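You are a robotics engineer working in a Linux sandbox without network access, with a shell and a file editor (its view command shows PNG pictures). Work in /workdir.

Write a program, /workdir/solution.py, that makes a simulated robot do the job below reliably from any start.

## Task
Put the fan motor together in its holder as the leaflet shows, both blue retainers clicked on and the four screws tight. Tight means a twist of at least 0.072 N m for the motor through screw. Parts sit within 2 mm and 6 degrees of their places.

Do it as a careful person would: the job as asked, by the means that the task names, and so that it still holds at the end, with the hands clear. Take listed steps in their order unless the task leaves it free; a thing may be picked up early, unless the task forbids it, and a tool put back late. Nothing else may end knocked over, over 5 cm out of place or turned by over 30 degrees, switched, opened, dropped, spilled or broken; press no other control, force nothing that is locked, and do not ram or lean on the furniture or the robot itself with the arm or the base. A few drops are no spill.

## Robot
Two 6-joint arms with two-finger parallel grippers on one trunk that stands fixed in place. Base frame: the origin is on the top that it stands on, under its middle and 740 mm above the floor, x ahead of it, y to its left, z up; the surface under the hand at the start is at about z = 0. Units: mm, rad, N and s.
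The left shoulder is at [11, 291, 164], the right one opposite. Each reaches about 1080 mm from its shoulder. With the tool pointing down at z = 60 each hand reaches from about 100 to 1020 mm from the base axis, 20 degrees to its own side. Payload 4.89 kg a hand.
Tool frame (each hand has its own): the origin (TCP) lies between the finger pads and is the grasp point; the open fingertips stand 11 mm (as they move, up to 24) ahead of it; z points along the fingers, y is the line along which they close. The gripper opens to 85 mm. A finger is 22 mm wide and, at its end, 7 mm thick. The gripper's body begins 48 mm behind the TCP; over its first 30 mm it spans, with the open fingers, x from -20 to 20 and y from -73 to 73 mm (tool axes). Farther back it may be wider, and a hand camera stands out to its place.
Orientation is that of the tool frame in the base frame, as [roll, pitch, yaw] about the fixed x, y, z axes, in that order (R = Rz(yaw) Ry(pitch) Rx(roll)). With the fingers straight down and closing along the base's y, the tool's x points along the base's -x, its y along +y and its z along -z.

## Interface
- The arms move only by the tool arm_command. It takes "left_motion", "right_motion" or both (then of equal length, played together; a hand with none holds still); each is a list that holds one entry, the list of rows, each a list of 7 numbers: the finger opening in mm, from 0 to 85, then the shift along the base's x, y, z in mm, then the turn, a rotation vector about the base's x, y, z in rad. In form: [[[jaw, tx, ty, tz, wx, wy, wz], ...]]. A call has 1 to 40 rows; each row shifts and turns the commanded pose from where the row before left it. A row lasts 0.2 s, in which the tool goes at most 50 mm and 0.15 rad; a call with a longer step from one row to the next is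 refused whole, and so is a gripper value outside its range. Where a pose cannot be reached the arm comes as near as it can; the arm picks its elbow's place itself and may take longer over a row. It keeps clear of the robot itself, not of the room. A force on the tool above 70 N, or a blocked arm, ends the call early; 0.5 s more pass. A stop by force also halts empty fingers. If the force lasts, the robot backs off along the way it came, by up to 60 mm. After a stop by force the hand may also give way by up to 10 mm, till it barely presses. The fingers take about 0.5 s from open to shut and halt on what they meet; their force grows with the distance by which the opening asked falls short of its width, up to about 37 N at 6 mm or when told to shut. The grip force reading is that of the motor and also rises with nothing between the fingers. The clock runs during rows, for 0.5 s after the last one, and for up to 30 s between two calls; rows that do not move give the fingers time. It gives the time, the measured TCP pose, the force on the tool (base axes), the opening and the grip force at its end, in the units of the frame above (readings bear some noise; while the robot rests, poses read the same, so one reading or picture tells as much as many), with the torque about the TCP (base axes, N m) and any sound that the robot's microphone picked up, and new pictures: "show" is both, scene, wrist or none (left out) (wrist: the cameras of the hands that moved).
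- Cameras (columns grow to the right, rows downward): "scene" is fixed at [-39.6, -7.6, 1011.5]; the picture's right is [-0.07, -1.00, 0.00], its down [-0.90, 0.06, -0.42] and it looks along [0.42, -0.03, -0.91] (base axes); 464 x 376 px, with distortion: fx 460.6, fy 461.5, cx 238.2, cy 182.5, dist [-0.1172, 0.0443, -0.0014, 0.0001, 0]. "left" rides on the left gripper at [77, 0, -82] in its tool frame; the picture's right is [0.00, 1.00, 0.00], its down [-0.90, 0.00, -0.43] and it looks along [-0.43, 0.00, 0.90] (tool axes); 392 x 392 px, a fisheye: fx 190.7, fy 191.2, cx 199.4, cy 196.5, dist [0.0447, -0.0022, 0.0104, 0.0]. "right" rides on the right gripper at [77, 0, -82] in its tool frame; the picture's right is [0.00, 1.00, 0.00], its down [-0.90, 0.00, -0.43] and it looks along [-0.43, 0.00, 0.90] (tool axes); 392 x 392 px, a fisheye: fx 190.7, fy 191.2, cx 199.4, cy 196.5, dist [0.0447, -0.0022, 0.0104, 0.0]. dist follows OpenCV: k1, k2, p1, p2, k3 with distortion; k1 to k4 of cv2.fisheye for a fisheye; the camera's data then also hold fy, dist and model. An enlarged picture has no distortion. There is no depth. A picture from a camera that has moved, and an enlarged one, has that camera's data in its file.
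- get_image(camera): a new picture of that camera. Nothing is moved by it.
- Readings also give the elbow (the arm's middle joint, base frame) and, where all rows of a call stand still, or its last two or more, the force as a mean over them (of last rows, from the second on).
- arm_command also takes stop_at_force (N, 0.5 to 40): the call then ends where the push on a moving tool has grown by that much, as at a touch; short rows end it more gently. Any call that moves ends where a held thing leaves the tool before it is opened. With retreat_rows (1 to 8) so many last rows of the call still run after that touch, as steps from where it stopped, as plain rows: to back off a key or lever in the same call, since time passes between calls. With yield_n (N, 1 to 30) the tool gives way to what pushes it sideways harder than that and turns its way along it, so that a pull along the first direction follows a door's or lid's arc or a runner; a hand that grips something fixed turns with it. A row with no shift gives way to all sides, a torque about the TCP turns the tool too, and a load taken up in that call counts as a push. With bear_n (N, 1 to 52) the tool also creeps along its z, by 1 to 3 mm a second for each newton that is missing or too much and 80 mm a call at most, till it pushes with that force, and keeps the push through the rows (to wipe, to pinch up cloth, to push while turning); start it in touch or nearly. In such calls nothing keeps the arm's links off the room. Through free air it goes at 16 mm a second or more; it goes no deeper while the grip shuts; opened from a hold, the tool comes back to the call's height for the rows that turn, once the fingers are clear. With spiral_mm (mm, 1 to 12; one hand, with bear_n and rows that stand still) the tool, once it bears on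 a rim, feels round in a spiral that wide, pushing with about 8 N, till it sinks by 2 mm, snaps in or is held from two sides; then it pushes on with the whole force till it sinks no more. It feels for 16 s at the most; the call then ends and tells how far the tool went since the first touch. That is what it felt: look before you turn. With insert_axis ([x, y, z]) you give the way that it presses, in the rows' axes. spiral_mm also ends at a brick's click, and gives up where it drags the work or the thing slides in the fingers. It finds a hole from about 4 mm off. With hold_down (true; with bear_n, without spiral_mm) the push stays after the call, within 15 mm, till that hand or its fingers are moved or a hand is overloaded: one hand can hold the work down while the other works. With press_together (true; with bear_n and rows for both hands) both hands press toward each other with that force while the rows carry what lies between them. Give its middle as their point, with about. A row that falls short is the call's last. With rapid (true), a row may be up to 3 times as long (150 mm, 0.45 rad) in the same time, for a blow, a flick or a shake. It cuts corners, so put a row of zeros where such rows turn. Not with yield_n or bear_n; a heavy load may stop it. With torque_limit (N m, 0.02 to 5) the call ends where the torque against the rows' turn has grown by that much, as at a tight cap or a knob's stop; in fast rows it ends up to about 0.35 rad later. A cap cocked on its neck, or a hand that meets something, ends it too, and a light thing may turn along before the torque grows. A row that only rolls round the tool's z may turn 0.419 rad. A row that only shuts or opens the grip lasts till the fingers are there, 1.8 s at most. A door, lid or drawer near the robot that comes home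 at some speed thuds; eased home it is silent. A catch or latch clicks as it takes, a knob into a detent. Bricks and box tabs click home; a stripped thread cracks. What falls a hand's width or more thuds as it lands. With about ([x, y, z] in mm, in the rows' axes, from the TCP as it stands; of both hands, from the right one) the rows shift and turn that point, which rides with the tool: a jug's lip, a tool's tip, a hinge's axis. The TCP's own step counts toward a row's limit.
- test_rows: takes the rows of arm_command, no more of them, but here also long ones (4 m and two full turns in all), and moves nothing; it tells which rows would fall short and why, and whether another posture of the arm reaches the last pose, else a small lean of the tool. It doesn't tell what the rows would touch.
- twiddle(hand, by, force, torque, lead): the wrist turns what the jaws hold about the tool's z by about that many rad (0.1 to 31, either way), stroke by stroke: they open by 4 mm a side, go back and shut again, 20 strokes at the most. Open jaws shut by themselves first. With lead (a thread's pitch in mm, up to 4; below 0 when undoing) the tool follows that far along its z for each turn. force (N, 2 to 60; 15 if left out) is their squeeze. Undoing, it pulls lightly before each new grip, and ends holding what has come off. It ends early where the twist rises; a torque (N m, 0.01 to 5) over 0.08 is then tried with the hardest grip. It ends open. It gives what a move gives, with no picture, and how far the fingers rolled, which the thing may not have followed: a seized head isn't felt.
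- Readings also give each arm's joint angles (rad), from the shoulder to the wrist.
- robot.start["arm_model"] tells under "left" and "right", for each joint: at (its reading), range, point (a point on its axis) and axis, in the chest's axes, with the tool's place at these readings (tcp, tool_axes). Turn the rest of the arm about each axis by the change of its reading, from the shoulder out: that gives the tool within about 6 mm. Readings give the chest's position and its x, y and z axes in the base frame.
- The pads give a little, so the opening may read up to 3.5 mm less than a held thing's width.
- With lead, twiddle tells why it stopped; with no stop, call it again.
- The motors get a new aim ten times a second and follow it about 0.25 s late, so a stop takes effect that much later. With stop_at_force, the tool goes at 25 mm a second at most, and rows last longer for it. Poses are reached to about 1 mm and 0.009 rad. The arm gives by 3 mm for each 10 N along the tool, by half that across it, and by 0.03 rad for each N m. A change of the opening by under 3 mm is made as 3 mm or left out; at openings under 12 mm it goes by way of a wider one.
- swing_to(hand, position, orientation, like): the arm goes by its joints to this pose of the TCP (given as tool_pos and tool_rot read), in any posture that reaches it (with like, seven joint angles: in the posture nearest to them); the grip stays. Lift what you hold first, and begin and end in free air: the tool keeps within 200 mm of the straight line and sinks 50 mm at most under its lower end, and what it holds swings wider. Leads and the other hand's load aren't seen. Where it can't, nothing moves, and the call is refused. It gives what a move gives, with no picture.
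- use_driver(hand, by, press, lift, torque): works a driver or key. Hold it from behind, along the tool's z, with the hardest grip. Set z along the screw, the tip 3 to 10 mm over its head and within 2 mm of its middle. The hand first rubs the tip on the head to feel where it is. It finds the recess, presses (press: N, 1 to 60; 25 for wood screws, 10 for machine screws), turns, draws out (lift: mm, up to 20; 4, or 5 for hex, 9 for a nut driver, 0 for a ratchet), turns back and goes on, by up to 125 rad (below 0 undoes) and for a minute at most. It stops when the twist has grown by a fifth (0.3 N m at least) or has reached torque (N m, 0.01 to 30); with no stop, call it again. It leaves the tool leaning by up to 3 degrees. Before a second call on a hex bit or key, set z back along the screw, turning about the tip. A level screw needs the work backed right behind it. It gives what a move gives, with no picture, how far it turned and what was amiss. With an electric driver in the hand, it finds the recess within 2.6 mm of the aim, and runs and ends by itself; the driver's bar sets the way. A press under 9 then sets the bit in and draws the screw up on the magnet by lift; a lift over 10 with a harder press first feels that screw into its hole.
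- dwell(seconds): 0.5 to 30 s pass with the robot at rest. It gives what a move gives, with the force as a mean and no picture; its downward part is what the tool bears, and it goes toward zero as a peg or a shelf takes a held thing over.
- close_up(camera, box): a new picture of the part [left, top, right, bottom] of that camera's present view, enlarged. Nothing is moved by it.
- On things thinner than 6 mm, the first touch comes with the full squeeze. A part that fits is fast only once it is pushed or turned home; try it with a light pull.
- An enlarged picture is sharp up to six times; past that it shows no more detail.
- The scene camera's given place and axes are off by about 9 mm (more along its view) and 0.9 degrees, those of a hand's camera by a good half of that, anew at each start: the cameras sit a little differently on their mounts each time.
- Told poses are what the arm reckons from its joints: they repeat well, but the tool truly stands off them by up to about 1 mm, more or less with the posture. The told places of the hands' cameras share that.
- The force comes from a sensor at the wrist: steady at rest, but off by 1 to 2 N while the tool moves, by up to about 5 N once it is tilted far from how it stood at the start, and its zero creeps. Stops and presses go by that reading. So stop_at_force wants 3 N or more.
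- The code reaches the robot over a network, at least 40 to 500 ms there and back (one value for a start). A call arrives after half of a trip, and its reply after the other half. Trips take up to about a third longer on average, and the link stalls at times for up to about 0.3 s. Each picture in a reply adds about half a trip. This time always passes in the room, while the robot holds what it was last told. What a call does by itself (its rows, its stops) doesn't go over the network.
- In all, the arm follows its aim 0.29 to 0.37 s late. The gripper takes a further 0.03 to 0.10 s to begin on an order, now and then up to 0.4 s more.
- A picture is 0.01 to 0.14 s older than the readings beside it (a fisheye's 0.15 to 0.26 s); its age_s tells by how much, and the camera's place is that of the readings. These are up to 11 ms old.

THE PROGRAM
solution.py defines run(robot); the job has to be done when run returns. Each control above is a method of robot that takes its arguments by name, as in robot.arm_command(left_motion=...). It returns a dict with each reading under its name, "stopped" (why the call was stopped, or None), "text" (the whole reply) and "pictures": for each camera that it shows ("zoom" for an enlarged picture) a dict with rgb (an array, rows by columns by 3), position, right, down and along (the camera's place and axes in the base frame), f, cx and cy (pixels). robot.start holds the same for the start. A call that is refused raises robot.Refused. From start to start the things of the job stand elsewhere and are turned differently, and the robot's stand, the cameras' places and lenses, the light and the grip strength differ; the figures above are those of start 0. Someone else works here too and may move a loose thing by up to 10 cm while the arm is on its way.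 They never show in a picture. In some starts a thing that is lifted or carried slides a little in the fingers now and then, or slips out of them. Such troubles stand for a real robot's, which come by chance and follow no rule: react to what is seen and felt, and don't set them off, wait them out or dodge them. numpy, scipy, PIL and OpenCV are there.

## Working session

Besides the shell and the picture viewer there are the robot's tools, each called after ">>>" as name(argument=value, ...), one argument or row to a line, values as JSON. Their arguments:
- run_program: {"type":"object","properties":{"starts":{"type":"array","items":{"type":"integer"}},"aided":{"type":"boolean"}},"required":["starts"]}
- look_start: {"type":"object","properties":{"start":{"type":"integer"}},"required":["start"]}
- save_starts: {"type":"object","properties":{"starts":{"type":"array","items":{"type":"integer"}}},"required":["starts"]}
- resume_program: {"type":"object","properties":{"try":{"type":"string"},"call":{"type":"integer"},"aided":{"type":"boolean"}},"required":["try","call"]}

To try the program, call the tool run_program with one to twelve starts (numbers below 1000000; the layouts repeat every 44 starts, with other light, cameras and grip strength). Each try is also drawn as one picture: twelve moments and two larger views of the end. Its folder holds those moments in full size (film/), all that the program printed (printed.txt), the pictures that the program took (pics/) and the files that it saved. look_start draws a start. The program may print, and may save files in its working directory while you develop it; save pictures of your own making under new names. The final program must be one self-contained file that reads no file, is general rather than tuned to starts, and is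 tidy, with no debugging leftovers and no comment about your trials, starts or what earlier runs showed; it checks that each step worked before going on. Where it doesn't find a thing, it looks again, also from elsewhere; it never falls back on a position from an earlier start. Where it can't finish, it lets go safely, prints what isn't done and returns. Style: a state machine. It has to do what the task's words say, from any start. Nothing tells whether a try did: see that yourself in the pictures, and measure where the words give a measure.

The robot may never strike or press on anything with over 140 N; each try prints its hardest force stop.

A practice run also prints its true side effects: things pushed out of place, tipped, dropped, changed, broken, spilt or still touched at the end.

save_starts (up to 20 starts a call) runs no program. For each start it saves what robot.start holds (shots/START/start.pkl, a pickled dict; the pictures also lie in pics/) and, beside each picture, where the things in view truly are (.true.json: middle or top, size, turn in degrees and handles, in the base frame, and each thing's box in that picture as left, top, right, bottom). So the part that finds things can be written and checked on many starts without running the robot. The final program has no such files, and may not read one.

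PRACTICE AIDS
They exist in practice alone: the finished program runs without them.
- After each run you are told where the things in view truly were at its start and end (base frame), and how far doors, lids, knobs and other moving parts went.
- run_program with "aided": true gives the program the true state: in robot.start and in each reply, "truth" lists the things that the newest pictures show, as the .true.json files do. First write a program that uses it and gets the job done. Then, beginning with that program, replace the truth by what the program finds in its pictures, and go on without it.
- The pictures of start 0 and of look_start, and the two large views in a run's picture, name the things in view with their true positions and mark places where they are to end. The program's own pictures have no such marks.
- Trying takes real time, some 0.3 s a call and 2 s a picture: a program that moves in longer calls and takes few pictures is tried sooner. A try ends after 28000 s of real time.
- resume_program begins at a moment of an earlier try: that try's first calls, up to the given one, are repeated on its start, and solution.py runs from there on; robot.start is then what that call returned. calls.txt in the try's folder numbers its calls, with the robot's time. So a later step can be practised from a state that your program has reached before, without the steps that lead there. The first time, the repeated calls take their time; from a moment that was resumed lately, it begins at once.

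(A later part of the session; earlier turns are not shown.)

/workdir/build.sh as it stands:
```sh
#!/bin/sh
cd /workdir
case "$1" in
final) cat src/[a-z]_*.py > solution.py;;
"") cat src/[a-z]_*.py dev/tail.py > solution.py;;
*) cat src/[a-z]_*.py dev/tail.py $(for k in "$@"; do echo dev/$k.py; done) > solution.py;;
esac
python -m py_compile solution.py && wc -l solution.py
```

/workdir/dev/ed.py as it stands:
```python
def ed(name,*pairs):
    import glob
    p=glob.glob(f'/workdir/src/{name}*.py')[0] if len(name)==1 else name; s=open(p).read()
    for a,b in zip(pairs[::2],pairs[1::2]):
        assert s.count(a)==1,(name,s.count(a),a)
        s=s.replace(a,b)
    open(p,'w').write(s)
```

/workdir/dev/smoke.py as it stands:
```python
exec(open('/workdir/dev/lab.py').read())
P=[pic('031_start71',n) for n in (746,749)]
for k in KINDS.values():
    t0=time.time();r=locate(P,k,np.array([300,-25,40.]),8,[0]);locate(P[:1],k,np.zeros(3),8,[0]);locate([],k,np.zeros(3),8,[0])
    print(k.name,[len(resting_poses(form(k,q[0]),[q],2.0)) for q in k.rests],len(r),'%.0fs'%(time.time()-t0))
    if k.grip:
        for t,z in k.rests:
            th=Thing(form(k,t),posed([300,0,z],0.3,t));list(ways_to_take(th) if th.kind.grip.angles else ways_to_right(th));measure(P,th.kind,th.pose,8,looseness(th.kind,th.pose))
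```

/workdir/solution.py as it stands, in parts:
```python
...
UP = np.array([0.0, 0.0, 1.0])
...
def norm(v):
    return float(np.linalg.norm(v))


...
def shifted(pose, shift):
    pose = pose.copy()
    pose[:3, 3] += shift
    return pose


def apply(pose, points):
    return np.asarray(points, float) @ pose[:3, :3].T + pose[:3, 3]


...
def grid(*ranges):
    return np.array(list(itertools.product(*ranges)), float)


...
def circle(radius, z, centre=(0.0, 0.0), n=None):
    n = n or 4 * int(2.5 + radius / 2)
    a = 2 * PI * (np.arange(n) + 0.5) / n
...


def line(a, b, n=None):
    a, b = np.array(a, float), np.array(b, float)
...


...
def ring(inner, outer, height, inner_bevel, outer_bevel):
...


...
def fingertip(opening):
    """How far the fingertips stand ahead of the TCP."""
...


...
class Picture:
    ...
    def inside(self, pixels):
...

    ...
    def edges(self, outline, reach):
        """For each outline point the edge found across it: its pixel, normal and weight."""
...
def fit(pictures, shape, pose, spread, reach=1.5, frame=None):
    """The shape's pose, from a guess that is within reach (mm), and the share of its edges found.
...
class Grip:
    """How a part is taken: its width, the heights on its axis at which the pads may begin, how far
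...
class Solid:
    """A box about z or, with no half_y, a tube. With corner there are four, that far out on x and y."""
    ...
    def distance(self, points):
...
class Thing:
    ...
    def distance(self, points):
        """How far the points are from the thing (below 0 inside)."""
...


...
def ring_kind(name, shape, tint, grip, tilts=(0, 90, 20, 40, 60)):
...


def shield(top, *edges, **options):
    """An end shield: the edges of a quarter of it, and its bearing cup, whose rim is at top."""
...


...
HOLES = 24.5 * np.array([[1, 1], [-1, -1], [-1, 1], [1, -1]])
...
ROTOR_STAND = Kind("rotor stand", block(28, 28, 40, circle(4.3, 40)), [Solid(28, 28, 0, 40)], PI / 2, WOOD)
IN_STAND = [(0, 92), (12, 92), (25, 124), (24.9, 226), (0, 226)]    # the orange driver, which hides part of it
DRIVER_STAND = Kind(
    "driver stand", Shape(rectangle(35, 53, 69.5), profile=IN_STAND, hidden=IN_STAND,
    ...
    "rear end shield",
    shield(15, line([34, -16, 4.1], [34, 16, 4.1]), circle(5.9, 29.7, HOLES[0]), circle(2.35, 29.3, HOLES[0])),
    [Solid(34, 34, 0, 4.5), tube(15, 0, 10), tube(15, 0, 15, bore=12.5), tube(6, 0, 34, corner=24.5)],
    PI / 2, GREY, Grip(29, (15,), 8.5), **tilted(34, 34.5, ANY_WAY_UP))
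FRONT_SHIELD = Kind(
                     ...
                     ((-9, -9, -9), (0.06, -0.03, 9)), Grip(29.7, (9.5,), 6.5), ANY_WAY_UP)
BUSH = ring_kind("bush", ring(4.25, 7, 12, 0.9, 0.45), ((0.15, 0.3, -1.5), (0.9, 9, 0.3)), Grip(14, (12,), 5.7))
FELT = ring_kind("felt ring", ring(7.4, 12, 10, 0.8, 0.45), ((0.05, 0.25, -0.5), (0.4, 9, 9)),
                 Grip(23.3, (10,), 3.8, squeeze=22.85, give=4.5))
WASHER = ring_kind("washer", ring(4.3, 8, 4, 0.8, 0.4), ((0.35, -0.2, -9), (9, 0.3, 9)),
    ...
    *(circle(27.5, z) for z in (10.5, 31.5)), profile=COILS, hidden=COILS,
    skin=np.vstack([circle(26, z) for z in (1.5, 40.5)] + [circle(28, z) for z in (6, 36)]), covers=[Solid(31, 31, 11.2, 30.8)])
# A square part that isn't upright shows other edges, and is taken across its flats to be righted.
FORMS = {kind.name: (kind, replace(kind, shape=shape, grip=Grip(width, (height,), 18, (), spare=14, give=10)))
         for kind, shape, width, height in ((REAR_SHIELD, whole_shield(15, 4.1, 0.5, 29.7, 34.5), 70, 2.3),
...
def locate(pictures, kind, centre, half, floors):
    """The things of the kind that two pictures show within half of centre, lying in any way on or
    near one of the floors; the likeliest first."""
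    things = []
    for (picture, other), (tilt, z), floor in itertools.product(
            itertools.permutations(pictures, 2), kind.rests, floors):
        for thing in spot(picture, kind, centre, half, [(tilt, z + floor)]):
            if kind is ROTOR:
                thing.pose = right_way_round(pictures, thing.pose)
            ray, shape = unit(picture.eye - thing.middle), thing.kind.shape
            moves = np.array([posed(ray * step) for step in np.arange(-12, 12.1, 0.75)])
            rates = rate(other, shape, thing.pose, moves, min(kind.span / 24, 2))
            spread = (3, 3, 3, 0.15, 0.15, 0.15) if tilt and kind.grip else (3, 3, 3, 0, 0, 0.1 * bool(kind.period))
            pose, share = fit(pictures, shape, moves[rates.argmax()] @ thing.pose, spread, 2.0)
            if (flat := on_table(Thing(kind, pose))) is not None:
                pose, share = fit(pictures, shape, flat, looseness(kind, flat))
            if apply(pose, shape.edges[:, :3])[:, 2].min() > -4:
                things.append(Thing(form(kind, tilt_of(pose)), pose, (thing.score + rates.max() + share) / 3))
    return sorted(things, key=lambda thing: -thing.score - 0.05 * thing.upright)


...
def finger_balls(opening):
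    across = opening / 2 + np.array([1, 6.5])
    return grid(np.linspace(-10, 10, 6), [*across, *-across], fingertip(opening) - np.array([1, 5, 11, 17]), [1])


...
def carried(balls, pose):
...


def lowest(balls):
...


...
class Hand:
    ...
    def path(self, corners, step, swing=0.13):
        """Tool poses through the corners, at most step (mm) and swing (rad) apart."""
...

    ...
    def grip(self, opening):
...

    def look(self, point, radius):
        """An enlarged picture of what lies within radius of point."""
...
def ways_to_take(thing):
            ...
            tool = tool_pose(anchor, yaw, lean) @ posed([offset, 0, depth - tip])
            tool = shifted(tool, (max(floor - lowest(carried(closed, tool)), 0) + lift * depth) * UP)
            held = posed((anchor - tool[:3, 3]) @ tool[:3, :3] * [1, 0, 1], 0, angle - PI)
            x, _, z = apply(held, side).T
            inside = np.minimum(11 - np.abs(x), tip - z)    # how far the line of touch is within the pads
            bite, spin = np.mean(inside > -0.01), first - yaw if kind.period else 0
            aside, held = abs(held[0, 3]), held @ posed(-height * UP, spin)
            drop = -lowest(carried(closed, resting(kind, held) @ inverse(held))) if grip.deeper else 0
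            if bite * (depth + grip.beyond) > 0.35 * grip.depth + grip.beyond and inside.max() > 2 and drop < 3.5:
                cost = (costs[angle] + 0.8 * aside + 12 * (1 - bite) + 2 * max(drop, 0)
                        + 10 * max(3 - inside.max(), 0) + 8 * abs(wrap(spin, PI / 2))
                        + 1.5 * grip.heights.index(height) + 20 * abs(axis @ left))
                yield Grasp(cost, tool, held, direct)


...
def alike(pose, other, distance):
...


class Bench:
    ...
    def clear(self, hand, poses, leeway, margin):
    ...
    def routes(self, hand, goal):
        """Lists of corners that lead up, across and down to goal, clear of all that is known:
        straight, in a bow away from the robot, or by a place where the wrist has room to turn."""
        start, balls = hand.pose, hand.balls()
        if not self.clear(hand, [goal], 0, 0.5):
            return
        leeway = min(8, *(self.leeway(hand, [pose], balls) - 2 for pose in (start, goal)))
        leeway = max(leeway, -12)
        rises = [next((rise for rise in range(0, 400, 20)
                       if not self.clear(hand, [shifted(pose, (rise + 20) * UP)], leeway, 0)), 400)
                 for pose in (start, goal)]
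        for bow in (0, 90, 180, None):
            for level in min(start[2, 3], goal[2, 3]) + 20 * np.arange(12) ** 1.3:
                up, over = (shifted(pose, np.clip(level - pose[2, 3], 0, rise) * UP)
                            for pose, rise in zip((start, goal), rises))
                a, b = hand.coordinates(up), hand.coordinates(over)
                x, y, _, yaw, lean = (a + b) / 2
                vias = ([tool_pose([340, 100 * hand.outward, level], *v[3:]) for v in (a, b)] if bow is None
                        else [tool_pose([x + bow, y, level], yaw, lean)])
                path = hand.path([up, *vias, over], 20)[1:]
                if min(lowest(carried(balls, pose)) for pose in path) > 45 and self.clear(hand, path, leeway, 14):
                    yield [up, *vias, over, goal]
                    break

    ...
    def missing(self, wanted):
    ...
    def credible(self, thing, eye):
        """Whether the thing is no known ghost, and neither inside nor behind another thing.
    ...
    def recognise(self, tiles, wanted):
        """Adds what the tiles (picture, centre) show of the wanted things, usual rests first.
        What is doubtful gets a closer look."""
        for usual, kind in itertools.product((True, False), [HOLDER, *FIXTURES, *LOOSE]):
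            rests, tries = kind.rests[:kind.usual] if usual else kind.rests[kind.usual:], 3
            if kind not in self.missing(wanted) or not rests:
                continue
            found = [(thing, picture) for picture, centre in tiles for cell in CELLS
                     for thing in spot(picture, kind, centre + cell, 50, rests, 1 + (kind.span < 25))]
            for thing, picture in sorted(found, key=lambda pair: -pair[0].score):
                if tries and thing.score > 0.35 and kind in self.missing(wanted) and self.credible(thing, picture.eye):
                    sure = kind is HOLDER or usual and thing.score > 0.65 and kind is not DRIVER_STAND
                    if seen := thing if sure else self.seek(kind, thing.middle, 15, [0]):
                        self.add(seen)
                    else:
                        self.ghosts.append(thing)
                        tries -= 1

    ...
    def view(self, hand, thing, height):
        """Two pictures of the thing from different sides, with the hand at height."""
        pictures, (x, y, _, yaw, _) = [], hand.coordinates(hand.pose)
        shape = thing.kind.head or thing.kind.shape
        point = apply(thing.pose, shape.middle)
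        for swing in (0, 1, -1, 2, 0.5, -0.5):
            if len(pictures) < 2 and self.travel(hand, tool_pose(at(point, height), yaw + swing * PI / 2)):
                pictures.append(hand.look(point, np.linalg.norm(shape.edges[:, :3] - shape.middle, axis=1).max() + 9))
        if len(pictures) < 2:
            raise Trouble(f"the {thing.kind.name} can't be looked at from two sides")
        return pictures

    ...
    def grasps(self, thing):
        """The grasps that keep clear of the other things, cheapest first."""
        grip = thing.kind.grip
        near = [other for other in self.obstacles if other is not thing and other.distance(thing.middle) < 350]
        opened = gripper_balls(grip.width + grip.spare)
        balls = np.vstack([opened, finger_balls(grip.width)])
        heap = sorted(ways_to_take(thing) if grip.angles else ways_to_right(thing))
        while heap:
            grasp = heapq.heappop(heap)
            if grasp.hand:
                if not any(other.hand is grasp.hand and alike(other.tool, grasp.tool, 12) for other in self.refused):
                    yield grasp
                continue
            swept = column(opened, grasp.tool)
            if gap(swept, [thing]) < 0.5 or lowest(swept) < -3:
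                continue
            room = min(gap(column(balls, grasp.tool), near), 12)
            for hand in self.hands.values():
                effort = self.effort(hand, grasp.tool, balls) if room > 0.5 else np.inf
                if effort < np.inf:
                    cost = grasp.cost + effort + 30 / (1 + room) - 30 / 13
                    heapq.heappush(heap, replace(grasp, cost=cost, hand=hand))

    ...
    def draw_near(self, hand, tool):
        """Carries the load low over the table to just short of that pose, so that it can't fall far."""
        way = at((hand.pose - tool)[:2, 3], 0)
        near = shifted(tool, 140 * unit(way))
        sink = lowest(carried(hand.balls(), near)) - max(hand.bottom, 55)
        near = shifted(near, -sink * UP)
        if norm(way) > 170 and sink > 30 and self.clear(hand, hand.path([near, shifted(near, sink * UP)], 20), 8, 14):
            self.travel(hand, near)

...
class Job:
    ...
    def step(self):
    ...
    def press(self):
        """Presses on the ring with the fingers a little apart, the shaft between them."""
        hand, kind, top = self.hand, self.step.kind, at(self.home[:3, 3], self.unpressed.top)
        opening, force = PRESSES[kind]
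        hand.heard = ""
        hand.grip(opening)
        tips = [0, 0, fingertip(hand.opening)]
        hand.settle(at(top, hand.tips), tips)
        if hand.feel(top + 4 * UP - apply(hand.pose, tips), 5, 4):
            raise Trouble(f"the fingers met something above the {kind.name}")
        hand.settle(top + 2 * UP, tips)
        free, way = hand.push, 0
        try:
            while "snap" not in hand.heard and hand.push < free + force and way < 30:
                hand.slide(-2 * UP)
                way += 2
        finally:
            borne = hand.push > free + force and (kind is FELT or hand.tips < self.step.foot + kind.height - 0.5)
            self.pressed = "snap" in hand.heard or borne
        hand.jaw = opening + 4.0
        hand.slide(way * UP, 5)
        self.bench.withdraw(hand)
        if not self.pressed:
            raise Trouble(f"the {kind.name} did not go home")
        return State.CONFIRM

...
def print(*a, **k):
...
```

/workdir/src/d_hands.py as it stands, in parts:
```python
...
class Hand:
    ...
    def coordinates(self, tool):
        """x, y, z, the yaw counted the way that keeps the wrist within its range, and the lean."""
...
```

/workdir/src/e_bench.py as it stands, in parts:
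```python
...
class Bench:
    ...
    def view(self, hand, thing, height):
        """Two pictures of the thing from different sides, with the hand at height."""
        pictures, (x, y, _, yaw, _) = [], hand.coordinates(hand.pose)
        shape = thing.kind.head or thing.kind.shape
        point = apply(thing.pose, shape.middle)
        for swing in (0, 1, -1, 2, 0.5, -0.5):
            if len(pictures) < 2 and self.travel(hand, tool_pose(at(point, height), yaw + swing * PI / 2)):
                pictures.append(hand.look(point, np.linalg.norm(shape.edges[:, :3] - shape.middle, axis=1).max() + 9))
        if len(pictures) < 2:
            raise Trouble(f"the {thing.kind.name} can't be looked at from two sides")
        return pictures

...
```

```bash
cd /workdir && cat src/a_geometry.py src/b_vision.py
```

```text
import heapq
import itertools
from dataclasses import dataclass, replace
from enum import Enum

import cv2
import numpy as np
from numpy.lib.stride_tricks import sliding_window_view
from scipy.spatial.distance import cdist
from scipy.spatial.transform import Rotation

PI = np.pi
UP = np.array([0.0, 0.0, 1.0])


class Trouble(Exception):
    """A step did not go as planned; the state machine decides what follows."""


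# ---------------------------------------------------------------- geometry
# A pose is a 4 x 4 matrix; lengths are in mm, angles in rad.

def norm(v):
    return float(np.linalg.norm(v))


def unit(v):
    return v / (np.linalg.norm(v, axis=-1, keepdims=True) + 1e-12)


def wrap(angle, period=2 * PI):
    return (angle + period / 2) % period - period / 2


def at(xy, z):
    return np.array([xy[0], xy[1], z], float)


def turn(vector):
    return cv2.Rodrigues(np.array(vector, float))[0]


def posed(position, yaw=0.0, tilt=0.0):
    """The pose at position whose z is tilted towards the azimuth yaw."""
    pose = np.eye(4)
    pose[:3, :3], pose[:3, 3] = turn([0, 0, yaw]) @ turn([0, tilt, 0]), position
    return pose


def tool_pose(position, yaw, lean=0.0):
    """Fingers down, turned by yaw, then leant about their closing line (> 0: camera low)."""
    return posed(position, yaw, PI - lean)


def yaw_and_lean(tool):
    yaw = np.arctan2(-tool[0, 1], tool[1, 1])
    return yaw, np.arctan2(tool[0, 2] * np.cos(yaw) + tool[1, 2] * np.sin(yaw), -tool[2, 2])


def shifted(pose, shift):
    pose = pose.copy()
    pose[:3, 3] += shift
    return pose


def apply(pose, points):
    return np.asarray(points, float) @ pose[:3, :3].T + pose[:3, 3]


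def inverse(pose):
    return np.linalg.inv(pose)


def nudged(pose, change, frame):
    """The pose shifted by change[:3] and turned by change[3:6], along and about frame's axes."""
    move = posed(change[:3])
    move[:3, :3] = turn(change[3:6])
    return frame @ move @ inverse(frame) @ pose


def yaw_of(pose):
    return np.arctan2(pose[1, 0], pose[0, 0])


def tilt_of(pose):
    return np.arccos(np.clip(pose[2, 2], -1, 1))


def grid(*ranges):
    return np.array(list(itertools.product(*ranges)), float)


# An outline is an array of edge points, one row each: x, y, z and the edge's direction.

def circle(radius, z, centre=(0.0, 0.0), n=None):
    n = n or 4 * int(2.5 + radius / 2)
    a = 2 * PI * (np.arange(n) + 0.5) / n
    return np.stack([centre[0] + radius * np.cos(a), centre[1] + radius * np.sin(a),
                     np.full(n, z), -np.sin(a), np.cos(a), np.zeros(n)], 1)


def line(a, b, n=None):
    a, b = np.array(a, float), np.array(b, float)
    n = n or int(2 + norm(b - a) / 6)
    t = (np.arange(n)[:, None] + 0.5) / n
    return np.hstack([a + (b - a) * t, np.tile(unit(b - a), (n, 1))])


def rectangle(half_x, half_y, z, centre=(0.0, 0.0)):
    corners = [(centre[0] + i * half_x, centre[1] + k * half_y, z)
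               for i, k in ((1, 1), (-1, 1), (-1, -1), (1, -1), (1, 1))]
    return np.vstack([line(a, b) for a, b in zip(corners, corners[1:])])


def placed(outline, pose):
    return np.hstack([apply(pose, outline[:, :3]), outline[:, 3:] @ pose[:3, :3].T])


def fourfold(*pieces):
    return np.vstack([placed(np.vstack(pieces), posed(0.0, k * PI / 2)) for k in range(4)])


class Shape:
    """What a camera sees of a thing: fixed edges, and those of a solid of revolution about z,
    whose profile is a list of (radius, height) corners. That solid and the covers hide edges."""

    def __init__(self, *edges, profile=(), hidden=(), skin=None, covers=()):
        self.profile, self.covers = np.array(profile, float).reshape(-1, 2), covers
        rims = [circle(*corner) for corner in profile if corner[0] > 0 and corner not in hidden]
        self.edges = np.vstack([*edges, *rims])
        self.middle = self.edges[:, :3].mean(0)
        self.section = np.zeros((2300, 330), np.uint8)
        if profile:
            cv2.fillPoly(self.section, [np.int32(self.profile * 10 + 10.5)], 1)
            self.section = cv2.erode(self.section, np.ones((3, 3)))
        sides = zip(self.profile, np.roll(self.profile, 1, 0))
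        self.skin = skin if skin is not None else np.vstack(
            [circle(*(a + b) / 2) for a, b in sides if norm(a - b) > 1 and a[0] + b[0] > 0])

    def showing(self, points, eye):
        steps = np.geomspace(0.4, 70, 24)[:, None]
        sight = points[:, None, :3] + unit(eye - points[:, None, :3]) * steps
        row = np.clip(sight[..., 2] * 10 + 10.5, 0, 2299).astype(int)
        column = np.clip(np.hypot(sight[..., 0], sight[..., 1]) * 10 + 10.5, 0, 329).astype(int)
        covered = self.section[row, column] > 0
        for solid in self.covers:
            covered |= solid.distance(sight) < -0.1
        return points[~covered.any(1)]

    def outline(self, pose, eye):
        """The edges that show from eye with the thing at pose, in the thing's own frame."""
        eye = apply(inverse(pose), eye)
        pieces, distance = [self.edges], norm(eye[:2])
        for (r, low), (r2, high) in zip(self.profile, self.profile[1:]):
            if r == r2 and high > low + 2 and distance > r + 5:
                for a in np.arctan2(eye[1], eye[0]) + np.arccos(r / distance) * np.array([1, -1]):
                    ends = [(r * np.cos(a), r * np.sin(a), z) for z in (low, high)]
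                    pieces.append(line(*ends, n=int(2 + (high - low) / 3)))
        return self.showing(np.vstack(pieces), eye)


def ring(inner, outer, height, inner_bevel, outer_bevel):
    i, o = inner_bevel, outer_bevel
    return Shape(profile=[(inner, i), (inner + i, 0), (outer - o, 0), (outer, o), (outer, height - o),
                          (outer - o, height), (inner + i, height), (inner, height - i)])


def block(half_x, half_y, height, *details):
    skin = rectangle(0.7 * half_x, 0.7 * half_y, height)
    return Shape(rectangle(half_x, half_y, height), *details, skin=skin)


# ---------------------------------------------------------------- pictures

def fingertip(opening):
    """How far the fingertips stand ahead of the TCP."""
    return np.sqrt(57.5 ** 2 - (opening / 2 - 5.5) ** 2) - 33.0


def camera_pose(data):
    u, _, vt = np.linalg.svd(np.array([data["right"], data["down"], data["along"]], float).T)
    pose = posed(data["position"])
    pose[:3, :3] = u @ vt
    return pose


class Picture:
    """An enlarged picture of a hand's camera, with the hand's pose and opening at the time."""

    def __init__(self, data, hand):
        self.rgb = np.asarray(data["rgb"], np.float32)
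        self.smooth = cv2.GaussianBlur(self.rgb, (0, 0), 0.7)
        self.f, self.centre = data["f"], np.array([data["cx"], data["cy"]])
        self.told, self.hand = camera_pose(data), hand
        self.told_tool, self.opening = hand.told, hand.opening
        self.correct()

    def correct(self):
        """Takes over the hand's present calibration."""
        self.tool = shifted(self.told_tool, self.hand.shift)
        self.camera = shifted(self.told, self.hand.shift - self.hand.bias) @ self.hand.mount
        self.eye = self.camera[:3, 3]

    def project(self, points):
        v = (np.asarray(points, float) - self.eye) @ self.camera[:3, :3]
        return self.centre + self.f * v[..., :2] / np.maximum(v[..., 2:], 1.0)

    def pixel_size(self, point):
        return norm(point - self.eye) / self.f

    def inside(self, pixels):
        return ((pixels > 1) & (pixels < np.array(self.rgb.shape[1::-1]) - 2)).all(-1)

    def shows(self, points):
        """Which points are in the picture and not behind the hand's own fingers."""
        tool = inverse(self.tool)
        p, eye = apply(tool, points)[:, None], apply(tool, self.eye)
        share = (p[..., :1] - np.array([[-11], [0], [11]])) / (p[..., :1] - eye[0] + 1e-6)
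        sight = p + (eye - p) * np.clip(share, 0, 1)
        back = fingertip(self.opening) - sight[..., 2]
        aside = np.abs(sight[..., 1]) - self.opening / 2
        finger = (back > -1) & (aside > -0.3) & (aside < np.where(back > 17, 33, 9))
        behind = ((finger | (back > 68)) & (np.abs(sight[..., 0]) < 11.1)).any(1)
        return self.inside(self.project(points)) & ~behind

    def outline(self, shape, pose):
        outline = shape.outline(pose, self.eye)
        return outline[self.shows(apply(pose, outline[:, :3]))]

    def sample(self, pixels):
        q = np.asarray(pixels, np.float32)
        return cv2.remap(self.smooth, q[..., 0], q[..., 1], cv2.INTER_LINEAR,
                         borderMode=cv2.BORDER_REPLICATE)

    def edges(self, outline, reach):
        """For each outline point the edge found across it: its pixel, normal and weight."""
        uv = self.project(outline[:, :3])
        along = unit(self.project(outline[:, :3] + 0.1 * outline[:, 3:]) - uv)
        normal = along[:, ::-1] * [-1, 1]
        steps = np.arange(-reach - 1, reach + 1.01, 0.5)
        across = uv[:, None] + normal[:, None] * steps[None, :, None]
        profile = sum(self.sample(across + along[:, None] * side) for side in (-1.5, 0, 1.5)) / 3
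        slope = np.linalg.norm(profile[:, 2:] - profile[:, :-2], axis=2)
        peak = (slope[:, 1:-1] >= slope[:, 2:]) & (slope[:, 1:-1] > slope[:, :-2])
        score = slope[:, 1:-1] * peak * np.exp(-0.5 * (steps[2:-2] / (0.7 * reach)) ** 2)
        i, k = np.arange(len(uv)), score.argmax(1) + 1
        a, b, c = slope[i, k - 1], slope[i, k], slope[i, k + 1]
        shift = steps[k + 1] + 0.5 * np.clip(0.5 * (a - c) / np.minimum(a - 2 * b + c, -1e-6), -1, 1)
        contrast = b / (profile[i, k + 1].mean(1) + 20)
        weight = (score.max(1) > 0) * (contrast > 0.04) * np.minimum(contrast / 0.15, 1)
        return uv + normal * shift[:, None], normal, weight

    def edge_field(self, pixels, spacing):
        """The edges at a grid of pixels that lie spacing apart: complex numbers whose angle is
        twice that of the edge's normal, and whose length is near 1 on a clear edge."""
        blurred = cv2.GaussianBlur(self.rgb, (0, 0), max(0.4 * spacing, 0.5))
        image = cv2.remap(blurred, *np.float32(pixels).transpose(2, 0, 1), cv2.INTER_LINEAR)
        first, second = (cv2.Sobel(np.log(image + 25), cv2.CV_32F, *order, scale=1 / 8)
                         for order in ((0, 1), (1, 0)))
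        gradient = first + 1j * second
        valid = cv2.erode(np.uint8(self.inside(pixels)), np.ones((3, 3)))
        return valid * (gradient ** 2).sum(2) / ((np.abs(gradient) ** 2).sum(2) + 0.003)

    def tint(self, shape, pose):
        """The thing's colour against the table round it: redness, yellowness and brightness."""
        skin = apply(pose, shape.showing(shape.skin, apply(inverse(pose), self.eye))[:, :3])
        radius = np.linalg.norm(shape.edges[:, :2], axis=1).max()
        table = np.vstack([circle(radius + gap, 0, pose[:2, 3])[:, :3] for gap in (6, 14, 30)])
        colours = [np.log(self.sample(self.project(p[self.shows(p)])[None])[0] + 12)
                   if self.shows(p).any() else np.zeros((1, 3)) for p in (skin, table)]
        own, ground = (c @ np.array([[1, -1, 0], [0, 1, -1], [0, 1, 0]]).T for c in colours)
        ground = ground[ground[:, :2].sum(1) <= np.median(ground[:, :2].sum(1))]
        return np.median(own, 0) - np.median(ground, 0)


def adjust(pictures, shape, pose_of, spread, reaches, near=0.8):
    """Finds the parameters (0 give or take spread) that lay the shape on the pictures' edges.

    Returns them, and the share of the outline that then lies near an edge (pixels)."""
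    spread = np.array(spread, float)
    free, x, share = np.flatnonzero(spread), np.zeros(len(spread)), 0.0
    for reach in reaches:
        pose = pose_of(x)
        outlines = [(picture, picture.outline(shape, pose)) for picture in pictures]
        seen = [(picture, outline[:, :3], *picture.edges(placed(outline, pose), reach))
                for picture, outline in outlines if len(outline) > 8]
        if not seen:
            return x, 0.0

        def misses(x):
            pose = pose_of(x)
            return np.concatenate([((picture.project(apply(pose, points)) - pixel) * normal).sum(1)
                                   for picture, points, pixel, normal, _ in seen])

        found, miss = np.concatenate([s[4] for s in seen]), misses(x)
        slopes = 100 * np.stack([misses(x + trial / 100) - miss for trial in np.diag(spread)[free]], 1)
        step = np.zeros(len(free))
        for _ in range(6):
            weight = 0.3 * found / (1 + ((miss + slopes @ step) / max(0.4, reach / 5)) ** 2)
            step = -np.linalg.solve((slopes.T * weight) @ slopes + np.eye(len(free)),
                                    (slopes.T * weight) @ miss + x[free] / spread[free])
        x[free] += step * spread[free]
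        share = float(np.mean(np.sqrt(found) * (np.abs(misses(x)) < near)))
    return x, share


def fit(pictures, shape, pose, spread, reach=1.5, frame=None):
    """The shape's pose, from a guess that is within reach (mm), and the share of its edges found.

    spread: how far the guess may be off along and about the axes of frame."""
    frame = posed(apply(pose, shape.middle)) if frame is None else frame
    size = pictures[0].pixel_size(apply(pose, shape.middle))
    reaches = [*np.geomspace(max(reach / size, 2), 2, 5), max(1.5, 0.25 / size)]
    x, share = adjust(pictures, shape, lambda x: nudged(pose, x, frame), spread, reaches,
                      max(0.8, 0.2 / size))
    return nudged(pose, x, frame), share


def search(picture, shape, poses, half, scale, count=1):
    """Slides each of the poses level by up to half; gives the best (score, pose) of count places."""
    n, eye, centre = int(half / scale), picture.eye, apply(poses[0], shape.middle)
    traces = []
    for pose in poses:
        whole = placed(shape.outline(pose, eye), pose)
        outline = whole[whole[:, 2] < 0.3 * centre[2] + 0.7 * eye[2]]
        p, q = (eye + (v - eye) * (centre[2] - eye[2]) / (v[:, 2:] - eye[2])
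                for v in (outline[:, :3], outline[:, :3] + 0.1 * outline[:, 3:]))
        weights = np.complex64(-(unit((q - p)[:, :2]) @ [1, -1j]) ** 2 / len(whole))
        traces.append((np.rint((p - centre)[:, :2] / scale).astype(int), weights))
    margin = max(np.abs(cells).max(initial=0) for cells, _ in traces)
    steps = np.arange(-margin - n, margin + n + 1) * scale
    level = centre + np.stack(np.meshgrid(steps, steps, [0.0], indexing="ij"), -1)[:, :, 0]
    field = picture.edge_field(picture.project(level), scale / picture.pixel_size(centre))
    windows = sliding_window_view(np.complex64(field), (2 * n + 1, 2 * n + 1))
    scores = np.array([np.tensordot(weights, windows[tuple((cells + margin).T)], 1).real
                       for cells, weights in traces])
    best = scores.max(0)
    peaks = np.argwhere(best == cv2.dilate(best, np.ones((9, 9))))
    return [(float(best[i, k]), shifted(poses[scores[:, i, k].argmax()], at([i - n, k - n], 0) * scale))
            for i, k in peaks[np.argsort(-best[tuple(peaks.T)])[:count]]]


def rate(picture, shape, pose, moves, scale):
    """How well the outline lies on the picture's edges after each of many small moves of the pose."""
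    spacing = max(scale / picture.pixel_size(apply(pose, shape.middle)), 1)
    columns, rows = (np.arange(0, size, spacing) for size in picture.rgb.shape[1::-1])
    field = picture.edge_field(np.stack(np.meshgrid(columns, rows), -1), spacing)
    outline = placed(picture.outline(shape, pose), pose)
    p, q = (picture.project(v @ moves[:, :3, :3].transpose(0, 2, 1) + moves[:, None, :3, 3])
            for v in (outline[:, :3], outline[:, :3] + 0.1 * outline[:, 3:]))
    cells = np.clip(np.rint(p / spacing), 0, [len(columns) - 1, len(rows) - 1]).astype(int)
    match = -(unit(q - p) @ [-1j, 1]) ** 2 * field[cells[..., 1], cells[..., 0]]
    return match.real.sum(1) / max(len(outline), 20)
```

```bash
cd /workdir && awk 'length>110 {print FILENAME":"FNR": "length}' src/*.py; python -m pyflakes --version 2>&1 | head -1; python -m pycodestyle --version 2>&1 | head -1
```

```text
src/c_things.py:155: 111
src/c_things.py:172: 111
src/c_things.py:213: 112
src/c_things.py:231: 128
src/c_things.py:322: 116
src/d_hands.py:11: 113
src/e_bench.py:65: 114
src/e_bench.py:168: 114
src/e_bench.py:249: 119
src/e_bench.py:307: 118
src/e_bench.py:335: 111
src/e_bench.py:342: 117
src/e_bench.py:423: 118
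src/f_job.py:221: 113
python3.13: No module named pyflakes
python3.13: No module named pycodestyle
```

```bash
cd /workdir && export OMP_NUM_THREADS=1 && cp -r src /tmp/src_034 && python - <<'E'
exec(open('/workdir/dev/ed.py').read())
ed('a', '''import heapq
''', '''"""Puts a fan motor together in its holder, in the order of its leaflet.

The hands' cameras are calibrated on the holder and find each thing by laying its outline on the
pictures' edges. A state machine (Job) then takes part after part, feels it into its place and looks
whether it sits there. What slips, is moved or does not go home is sought and tried again.
"""
import heapq
''')
ed('c', '''IN_STAND = [(0, 92), (12, 92), (25, 124), (24.9, 226), (0, 226)]    # the orange driver, which hides part of it
''', '''IN_STAND = [(0, 92), (12, 92), (25, 124), (24.9, 226), (0, 226)]    # the driver, which hides part of it
''',
'''    shield(15, line([34, -16, 4.1], [34, 16, 4.1]), circle(5.9, 29.7, HOLES[0]), circle(2.35, 29.3, HOLES[0])),
''', '''    shield(15, line([34, -16, 4.1], [34, 16, 4.1]),
           circle(5.9, 29.7, HOLES[0]), circle(2.35, 29.3, HOLES[0])),
''',
'''BUSH = ring_kind("bush", ring(4.25, 7, 12, 0.9, 0.45), ((0.15, 0.3, -1.5), (0.9, 9, 0.3)), Grip(14, (12,), 5.7))
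''', '''BUSH = ring_kind("bush", ring(4.25, 7, 12, 0.9, 0.45), ((0.15, 0.3, -1.5), (0.9, 9, 0.3)),
                 Grip(14, (12,), 5.7))
''',
'''    skin=np.vstack([circle(26, z) for z in (1.5, 40.5)] + [circle(28, z) for z in (6, 36)]), covers=[Solid(31, 31, 11.2, 30.8)])
''', '''    skin=np.vstack([circle(26, z) for z in (1.5, 40.5)] + [circle(28, z) for z in (6, 36)]),
    covers=[Solid(31, 31, 11.2, 30.8)])
''',
'''            spread = (3, 3, 3, 0.15, 0.15, 0.15) if tilt and kind.grip else (3, 3, 3, 0, 0, 0.1 * bool(kind.period))
            pose, share = fit(pictures, shape, moves[rates.argmax()] @ thing.pose, spread, 2.0)
''', '''            turns = (0.15, 0.15, 0.15) if tilt and kind.grip else (0, 0, 0.1 * bool(kind.period))
            pose, share = fit(pictures, shape, moves[rates.argmax()] @ thing.pose, (3, 3, 3, *turns), 2.0)
''')
ed('d', '''    return grid(np.linspace(-10, 10, 6), [*across, *-across], fingertip(opening) - np.array([1, 5, 11, 17]), [1])
''', '''    along = fingertip(opening) - np.array([1, 5, 11, 17])
    return grid(np.linspace(-10, 10, 6), [*across, *-across], along, [1])
''')
ed('e', '''            if bite * (depth + grip.beyond) > 0.35 * grip.depth + grip.beyond and inside.max() > 2 and drop < 3.5:
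''', '''            firm = bite * (depth + grip.beyond) > 0.35 * grip.depth + grip.beyond and inside.max() > 2
            if firm and drop < 3.5:
''',
'''                if min(lowest(carried(balls, pose)) for pose in path) > 45 and self.clear(hand, path, leeway, 14):
''', '''                headroom = min(lowest(carried(balls, pose)) for pose in path)
                if headroom > 45 and self.clear(hand, path, leeway, 14):
''',
'''                if tries and thing.score > 0.35 and kind in self.missing(wanted) and self.credible(thing, picture.eye):
''', '''                if (tries and thing.score > 0.35 and kind in self.missing(wanted)
                        and self.credible(thing, picture.eye)):
''',
'''        point = apply(thing.pose, shape.middle)
        for swing''', '''        point = apply(thing.pose, shape.middle)
        radius = np.linalg.norm(shape.edges[:, :3] - shape.middle, axis=1).max() + 9
        for swing''',
'''hand.look(point, np.linalg.norm(shape.edges[:, :3] - shape.middle, axis=1).max() + 9))''', '''hand.look(point, radius))''',
'''        near = [other for other in self.obstacles if other is not thing and other.distance(thing.middle) < 350]
''', '''        near = [other for other in self.obstacles
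                if other is not thing and other.distance(thing.middle) < 350]
''',
'''                if not any(other.hand is grasp.hand and alike(other.tool, grasp.tool, 12) for other in self.refused):
''', '''                if not any(other.hand is grasp.hand and alike(other.tool, grasp.tool, 12)
                           for other in self.refused):
''',
'''        if norm(way) > 170 and sink > 30 and self.clear(hand, hand.path([near, shifted(near, sink * UP)], 20), 8, 14):
''', '''        rise = [near, shifted(near, sink * UP)]
        if norm(way) > 170 and sink > 30 and self.clear(hand, hand.path(rise, 20), 8, 14):
''')
ed('f', '''            borne = hand.push > free + force and (kind is FELT or hand.tips < self.step.foot + kind.height - 0.5)
            self.pressed = "snap" in hand.heard or borne
''', '''            deep = kind is FELT or hand.tips < self.step.foot + kind.height - 0.5
            self.pressed = "snap" in hand.heard or deep and hand.push > free + force
''')
E
awk 'length>110 {print FILENAME":"FNR": "length}' src/*.py
./build.sh final && python - <<'E'
import ast,re,collections
s=open('/workdir/solution.py').read();t=ast.parse(s)
names=collections.Counter(re.findall(r'[A-Za-z_]\w*',s))
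for n in ast.walk(t):
    if isinstance(n,(ast.FunctionDef,ast.ClassDef)) and names[n.name]<2: print('unused def',n.name)
    if isinstance(n,ast.Name) and isinstance(n.ctx,ast.Store) and names[n.id]<2: print('unused name',n.id,n.lineno)
    if isinstance(n,ast.Attribute) and isinstance(n.ctx,ast.Store) and names[n.attr]<2: print('unused attr',n.attr)
for f in ast.walk(t):
    if isinstance(f,ast.FunctionDef):
        st={n.id for n in ast.walk(f) if isinstance(n,ast.Name) and isinstance(n.ctx,ast.Store)}|{a.arg for a in f.args.args}
        ld={n.id for n in ast.walk(f) if isinstance(n,ast.Name) and isinstance(n.ctx,ast.Load)}
        if st-ld-{'_','self'}: print(f.name,st-ld)
E
timeout 500 python dev/smoke.py 2>&1 | tail -3
```

```text
1848 solution.py
unused def __post_init__
unused def __lt__
unused def survey
unused def pick
unused def tighten
unused def confirm
unused def recover
unused def finish
view {'y', 'x', '_'}
bush [1, 13, 13, 13, 13] 2 0s
sleeve [1, 13, 13, 13, 13] 0 0s
screw [26, 1] 2 0s
```

```bash
cd /workdir && export OMP_NUM_THREADS=1 && (timeout 560 python dev/plan.py 0 1 2 3 4 5 6 7 8 9 > /tmp/plan_a.txt 2>&1 &  timeout 560 python dev/plan.py 10 11 12 13 14 15 16 17 18 19 > /tmp/plan_b.txt 2>&1; wait); cut -c1-200 /tmp/plan_a.txt /tmp/plan_b.txt | tail -40
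```

```text
0 (0, 0) h=[320. -25.] t=88 rows=3288 ['IND retainer x-3 l-45 r[ 156. -300.]']
1 (0, 0) h=[270. -25.] t=106 rows=3369 ['washer x-7 l0 l[ 195. -319.]', 'IND washer x-9 l-30 r[ 169. -271.]', 'IND felt ring x1 l15 r[ 81. -55.]']
2 (0, 0) h=[320. -25.] t=84 rows=3580 ['IND retainer x-3 l-45 r[ 182. -345.]']
3 (0, 0) h=[270. -25.] t=161 rows=3819 ['IND sleeve x1 l15 r[85. 93.]', 'IND washer x-8 l-45 r[ 153. -318.]', 'IND bush x-3 l-45 r[ 194. -437.]']
4 (0, 0) h=[320.  25.] t=71 rows=3404 ['washer x7 l0 r[ 276. -246.]', 'IND front end shield x-5 l-30 l[137. 250.]']
10 (0, 0) h=[320. -75.] t=86 rows=3434 ['post(1, 400, 450)', 'IND retainer x-2 l-30 r[  94. -250.]']
11 (0, 0) h=[320.  75.] t=58 rows=3299 ['post(-1, 400, -450)']
12 (0, 0) h=[320. -25.] t=73 rows=3521 ['IND washer x-9 l-30 r[ 166. -258.]']
13 (0, 0) h=[220. -25.] t=70 rows=3601 ['IND stator x-0 l-45 l[171. 330.]', 'IND washer x-9 l-30 r[ 107. -251.]']
14 (0, 0) h=[320.  75.] t=58 rows=3495 ['post(-1, 400, -450)', 'IND rotor x0 l0 l[482. 296.]']
15 (0, 0) h=[270. -25.] t=77 rows=3453 ['IND front end shield x-1 l-15 r[ 71. 104.]']
16 (0, 0) h=[320.  75.] t=57 rows=3269 ['post(-1, 400, -450)']
```

```bash
cd /workdir && export OMP_NUM_THREADS=1 && python - <<'E'
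exec(open('/workdir/dev/ed.py').read())
ed('e', '''        pictures, (x, y, _, yaw, _) = [], hand.coordinates(hand.pose)
''', '''        pictures, yaw = [], hand.coordinates(hand.pose)[3]
''')
E
grep -n "def view" -A 14 src/e_bench.py; timeout 500 python dev/smoke.py 2>&1 | tail -2; ./build.sh inject
```

```text
303:    def view(self, hand, thing, height):
304-        """Two pictures of the thing from different sides, with the hand at height."""
305-        pictures, yaw = [], hand.coordinates(hand.pose)[3]
306-        shape = thing.kind.head or thing.kind.shape
307-        point = apply(thing.pose, shape.middle)
308-        radius = np.linalg.norm(shape.edges[:, :3] - shape.middle, axis=1).max() + 9
309-        for swing in (0, 1, -1, 2, 0.5, -0.5):
310-            if len(pictures) < 2 and self.travel(hand, tool_pose(at(point, height), yaw + swing * PI / 2)):
311-                pictures.append(hand.look(point, radius))
312-        if len(pictures) < 2:
313-            raise Trouble(f"the {thing.kind.name} can't be looked at from two sides")
314-        return pictures
315-
316-    def examine(self, hand, thing, afresh):
317-        """Corrects the thing's pose by a close look; forgets the thing if it isn't there."""
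sleeve [1, 13, 13, 13, 13] 0 0s
screw [26, 1] 2 0s
1972 solution.py
```

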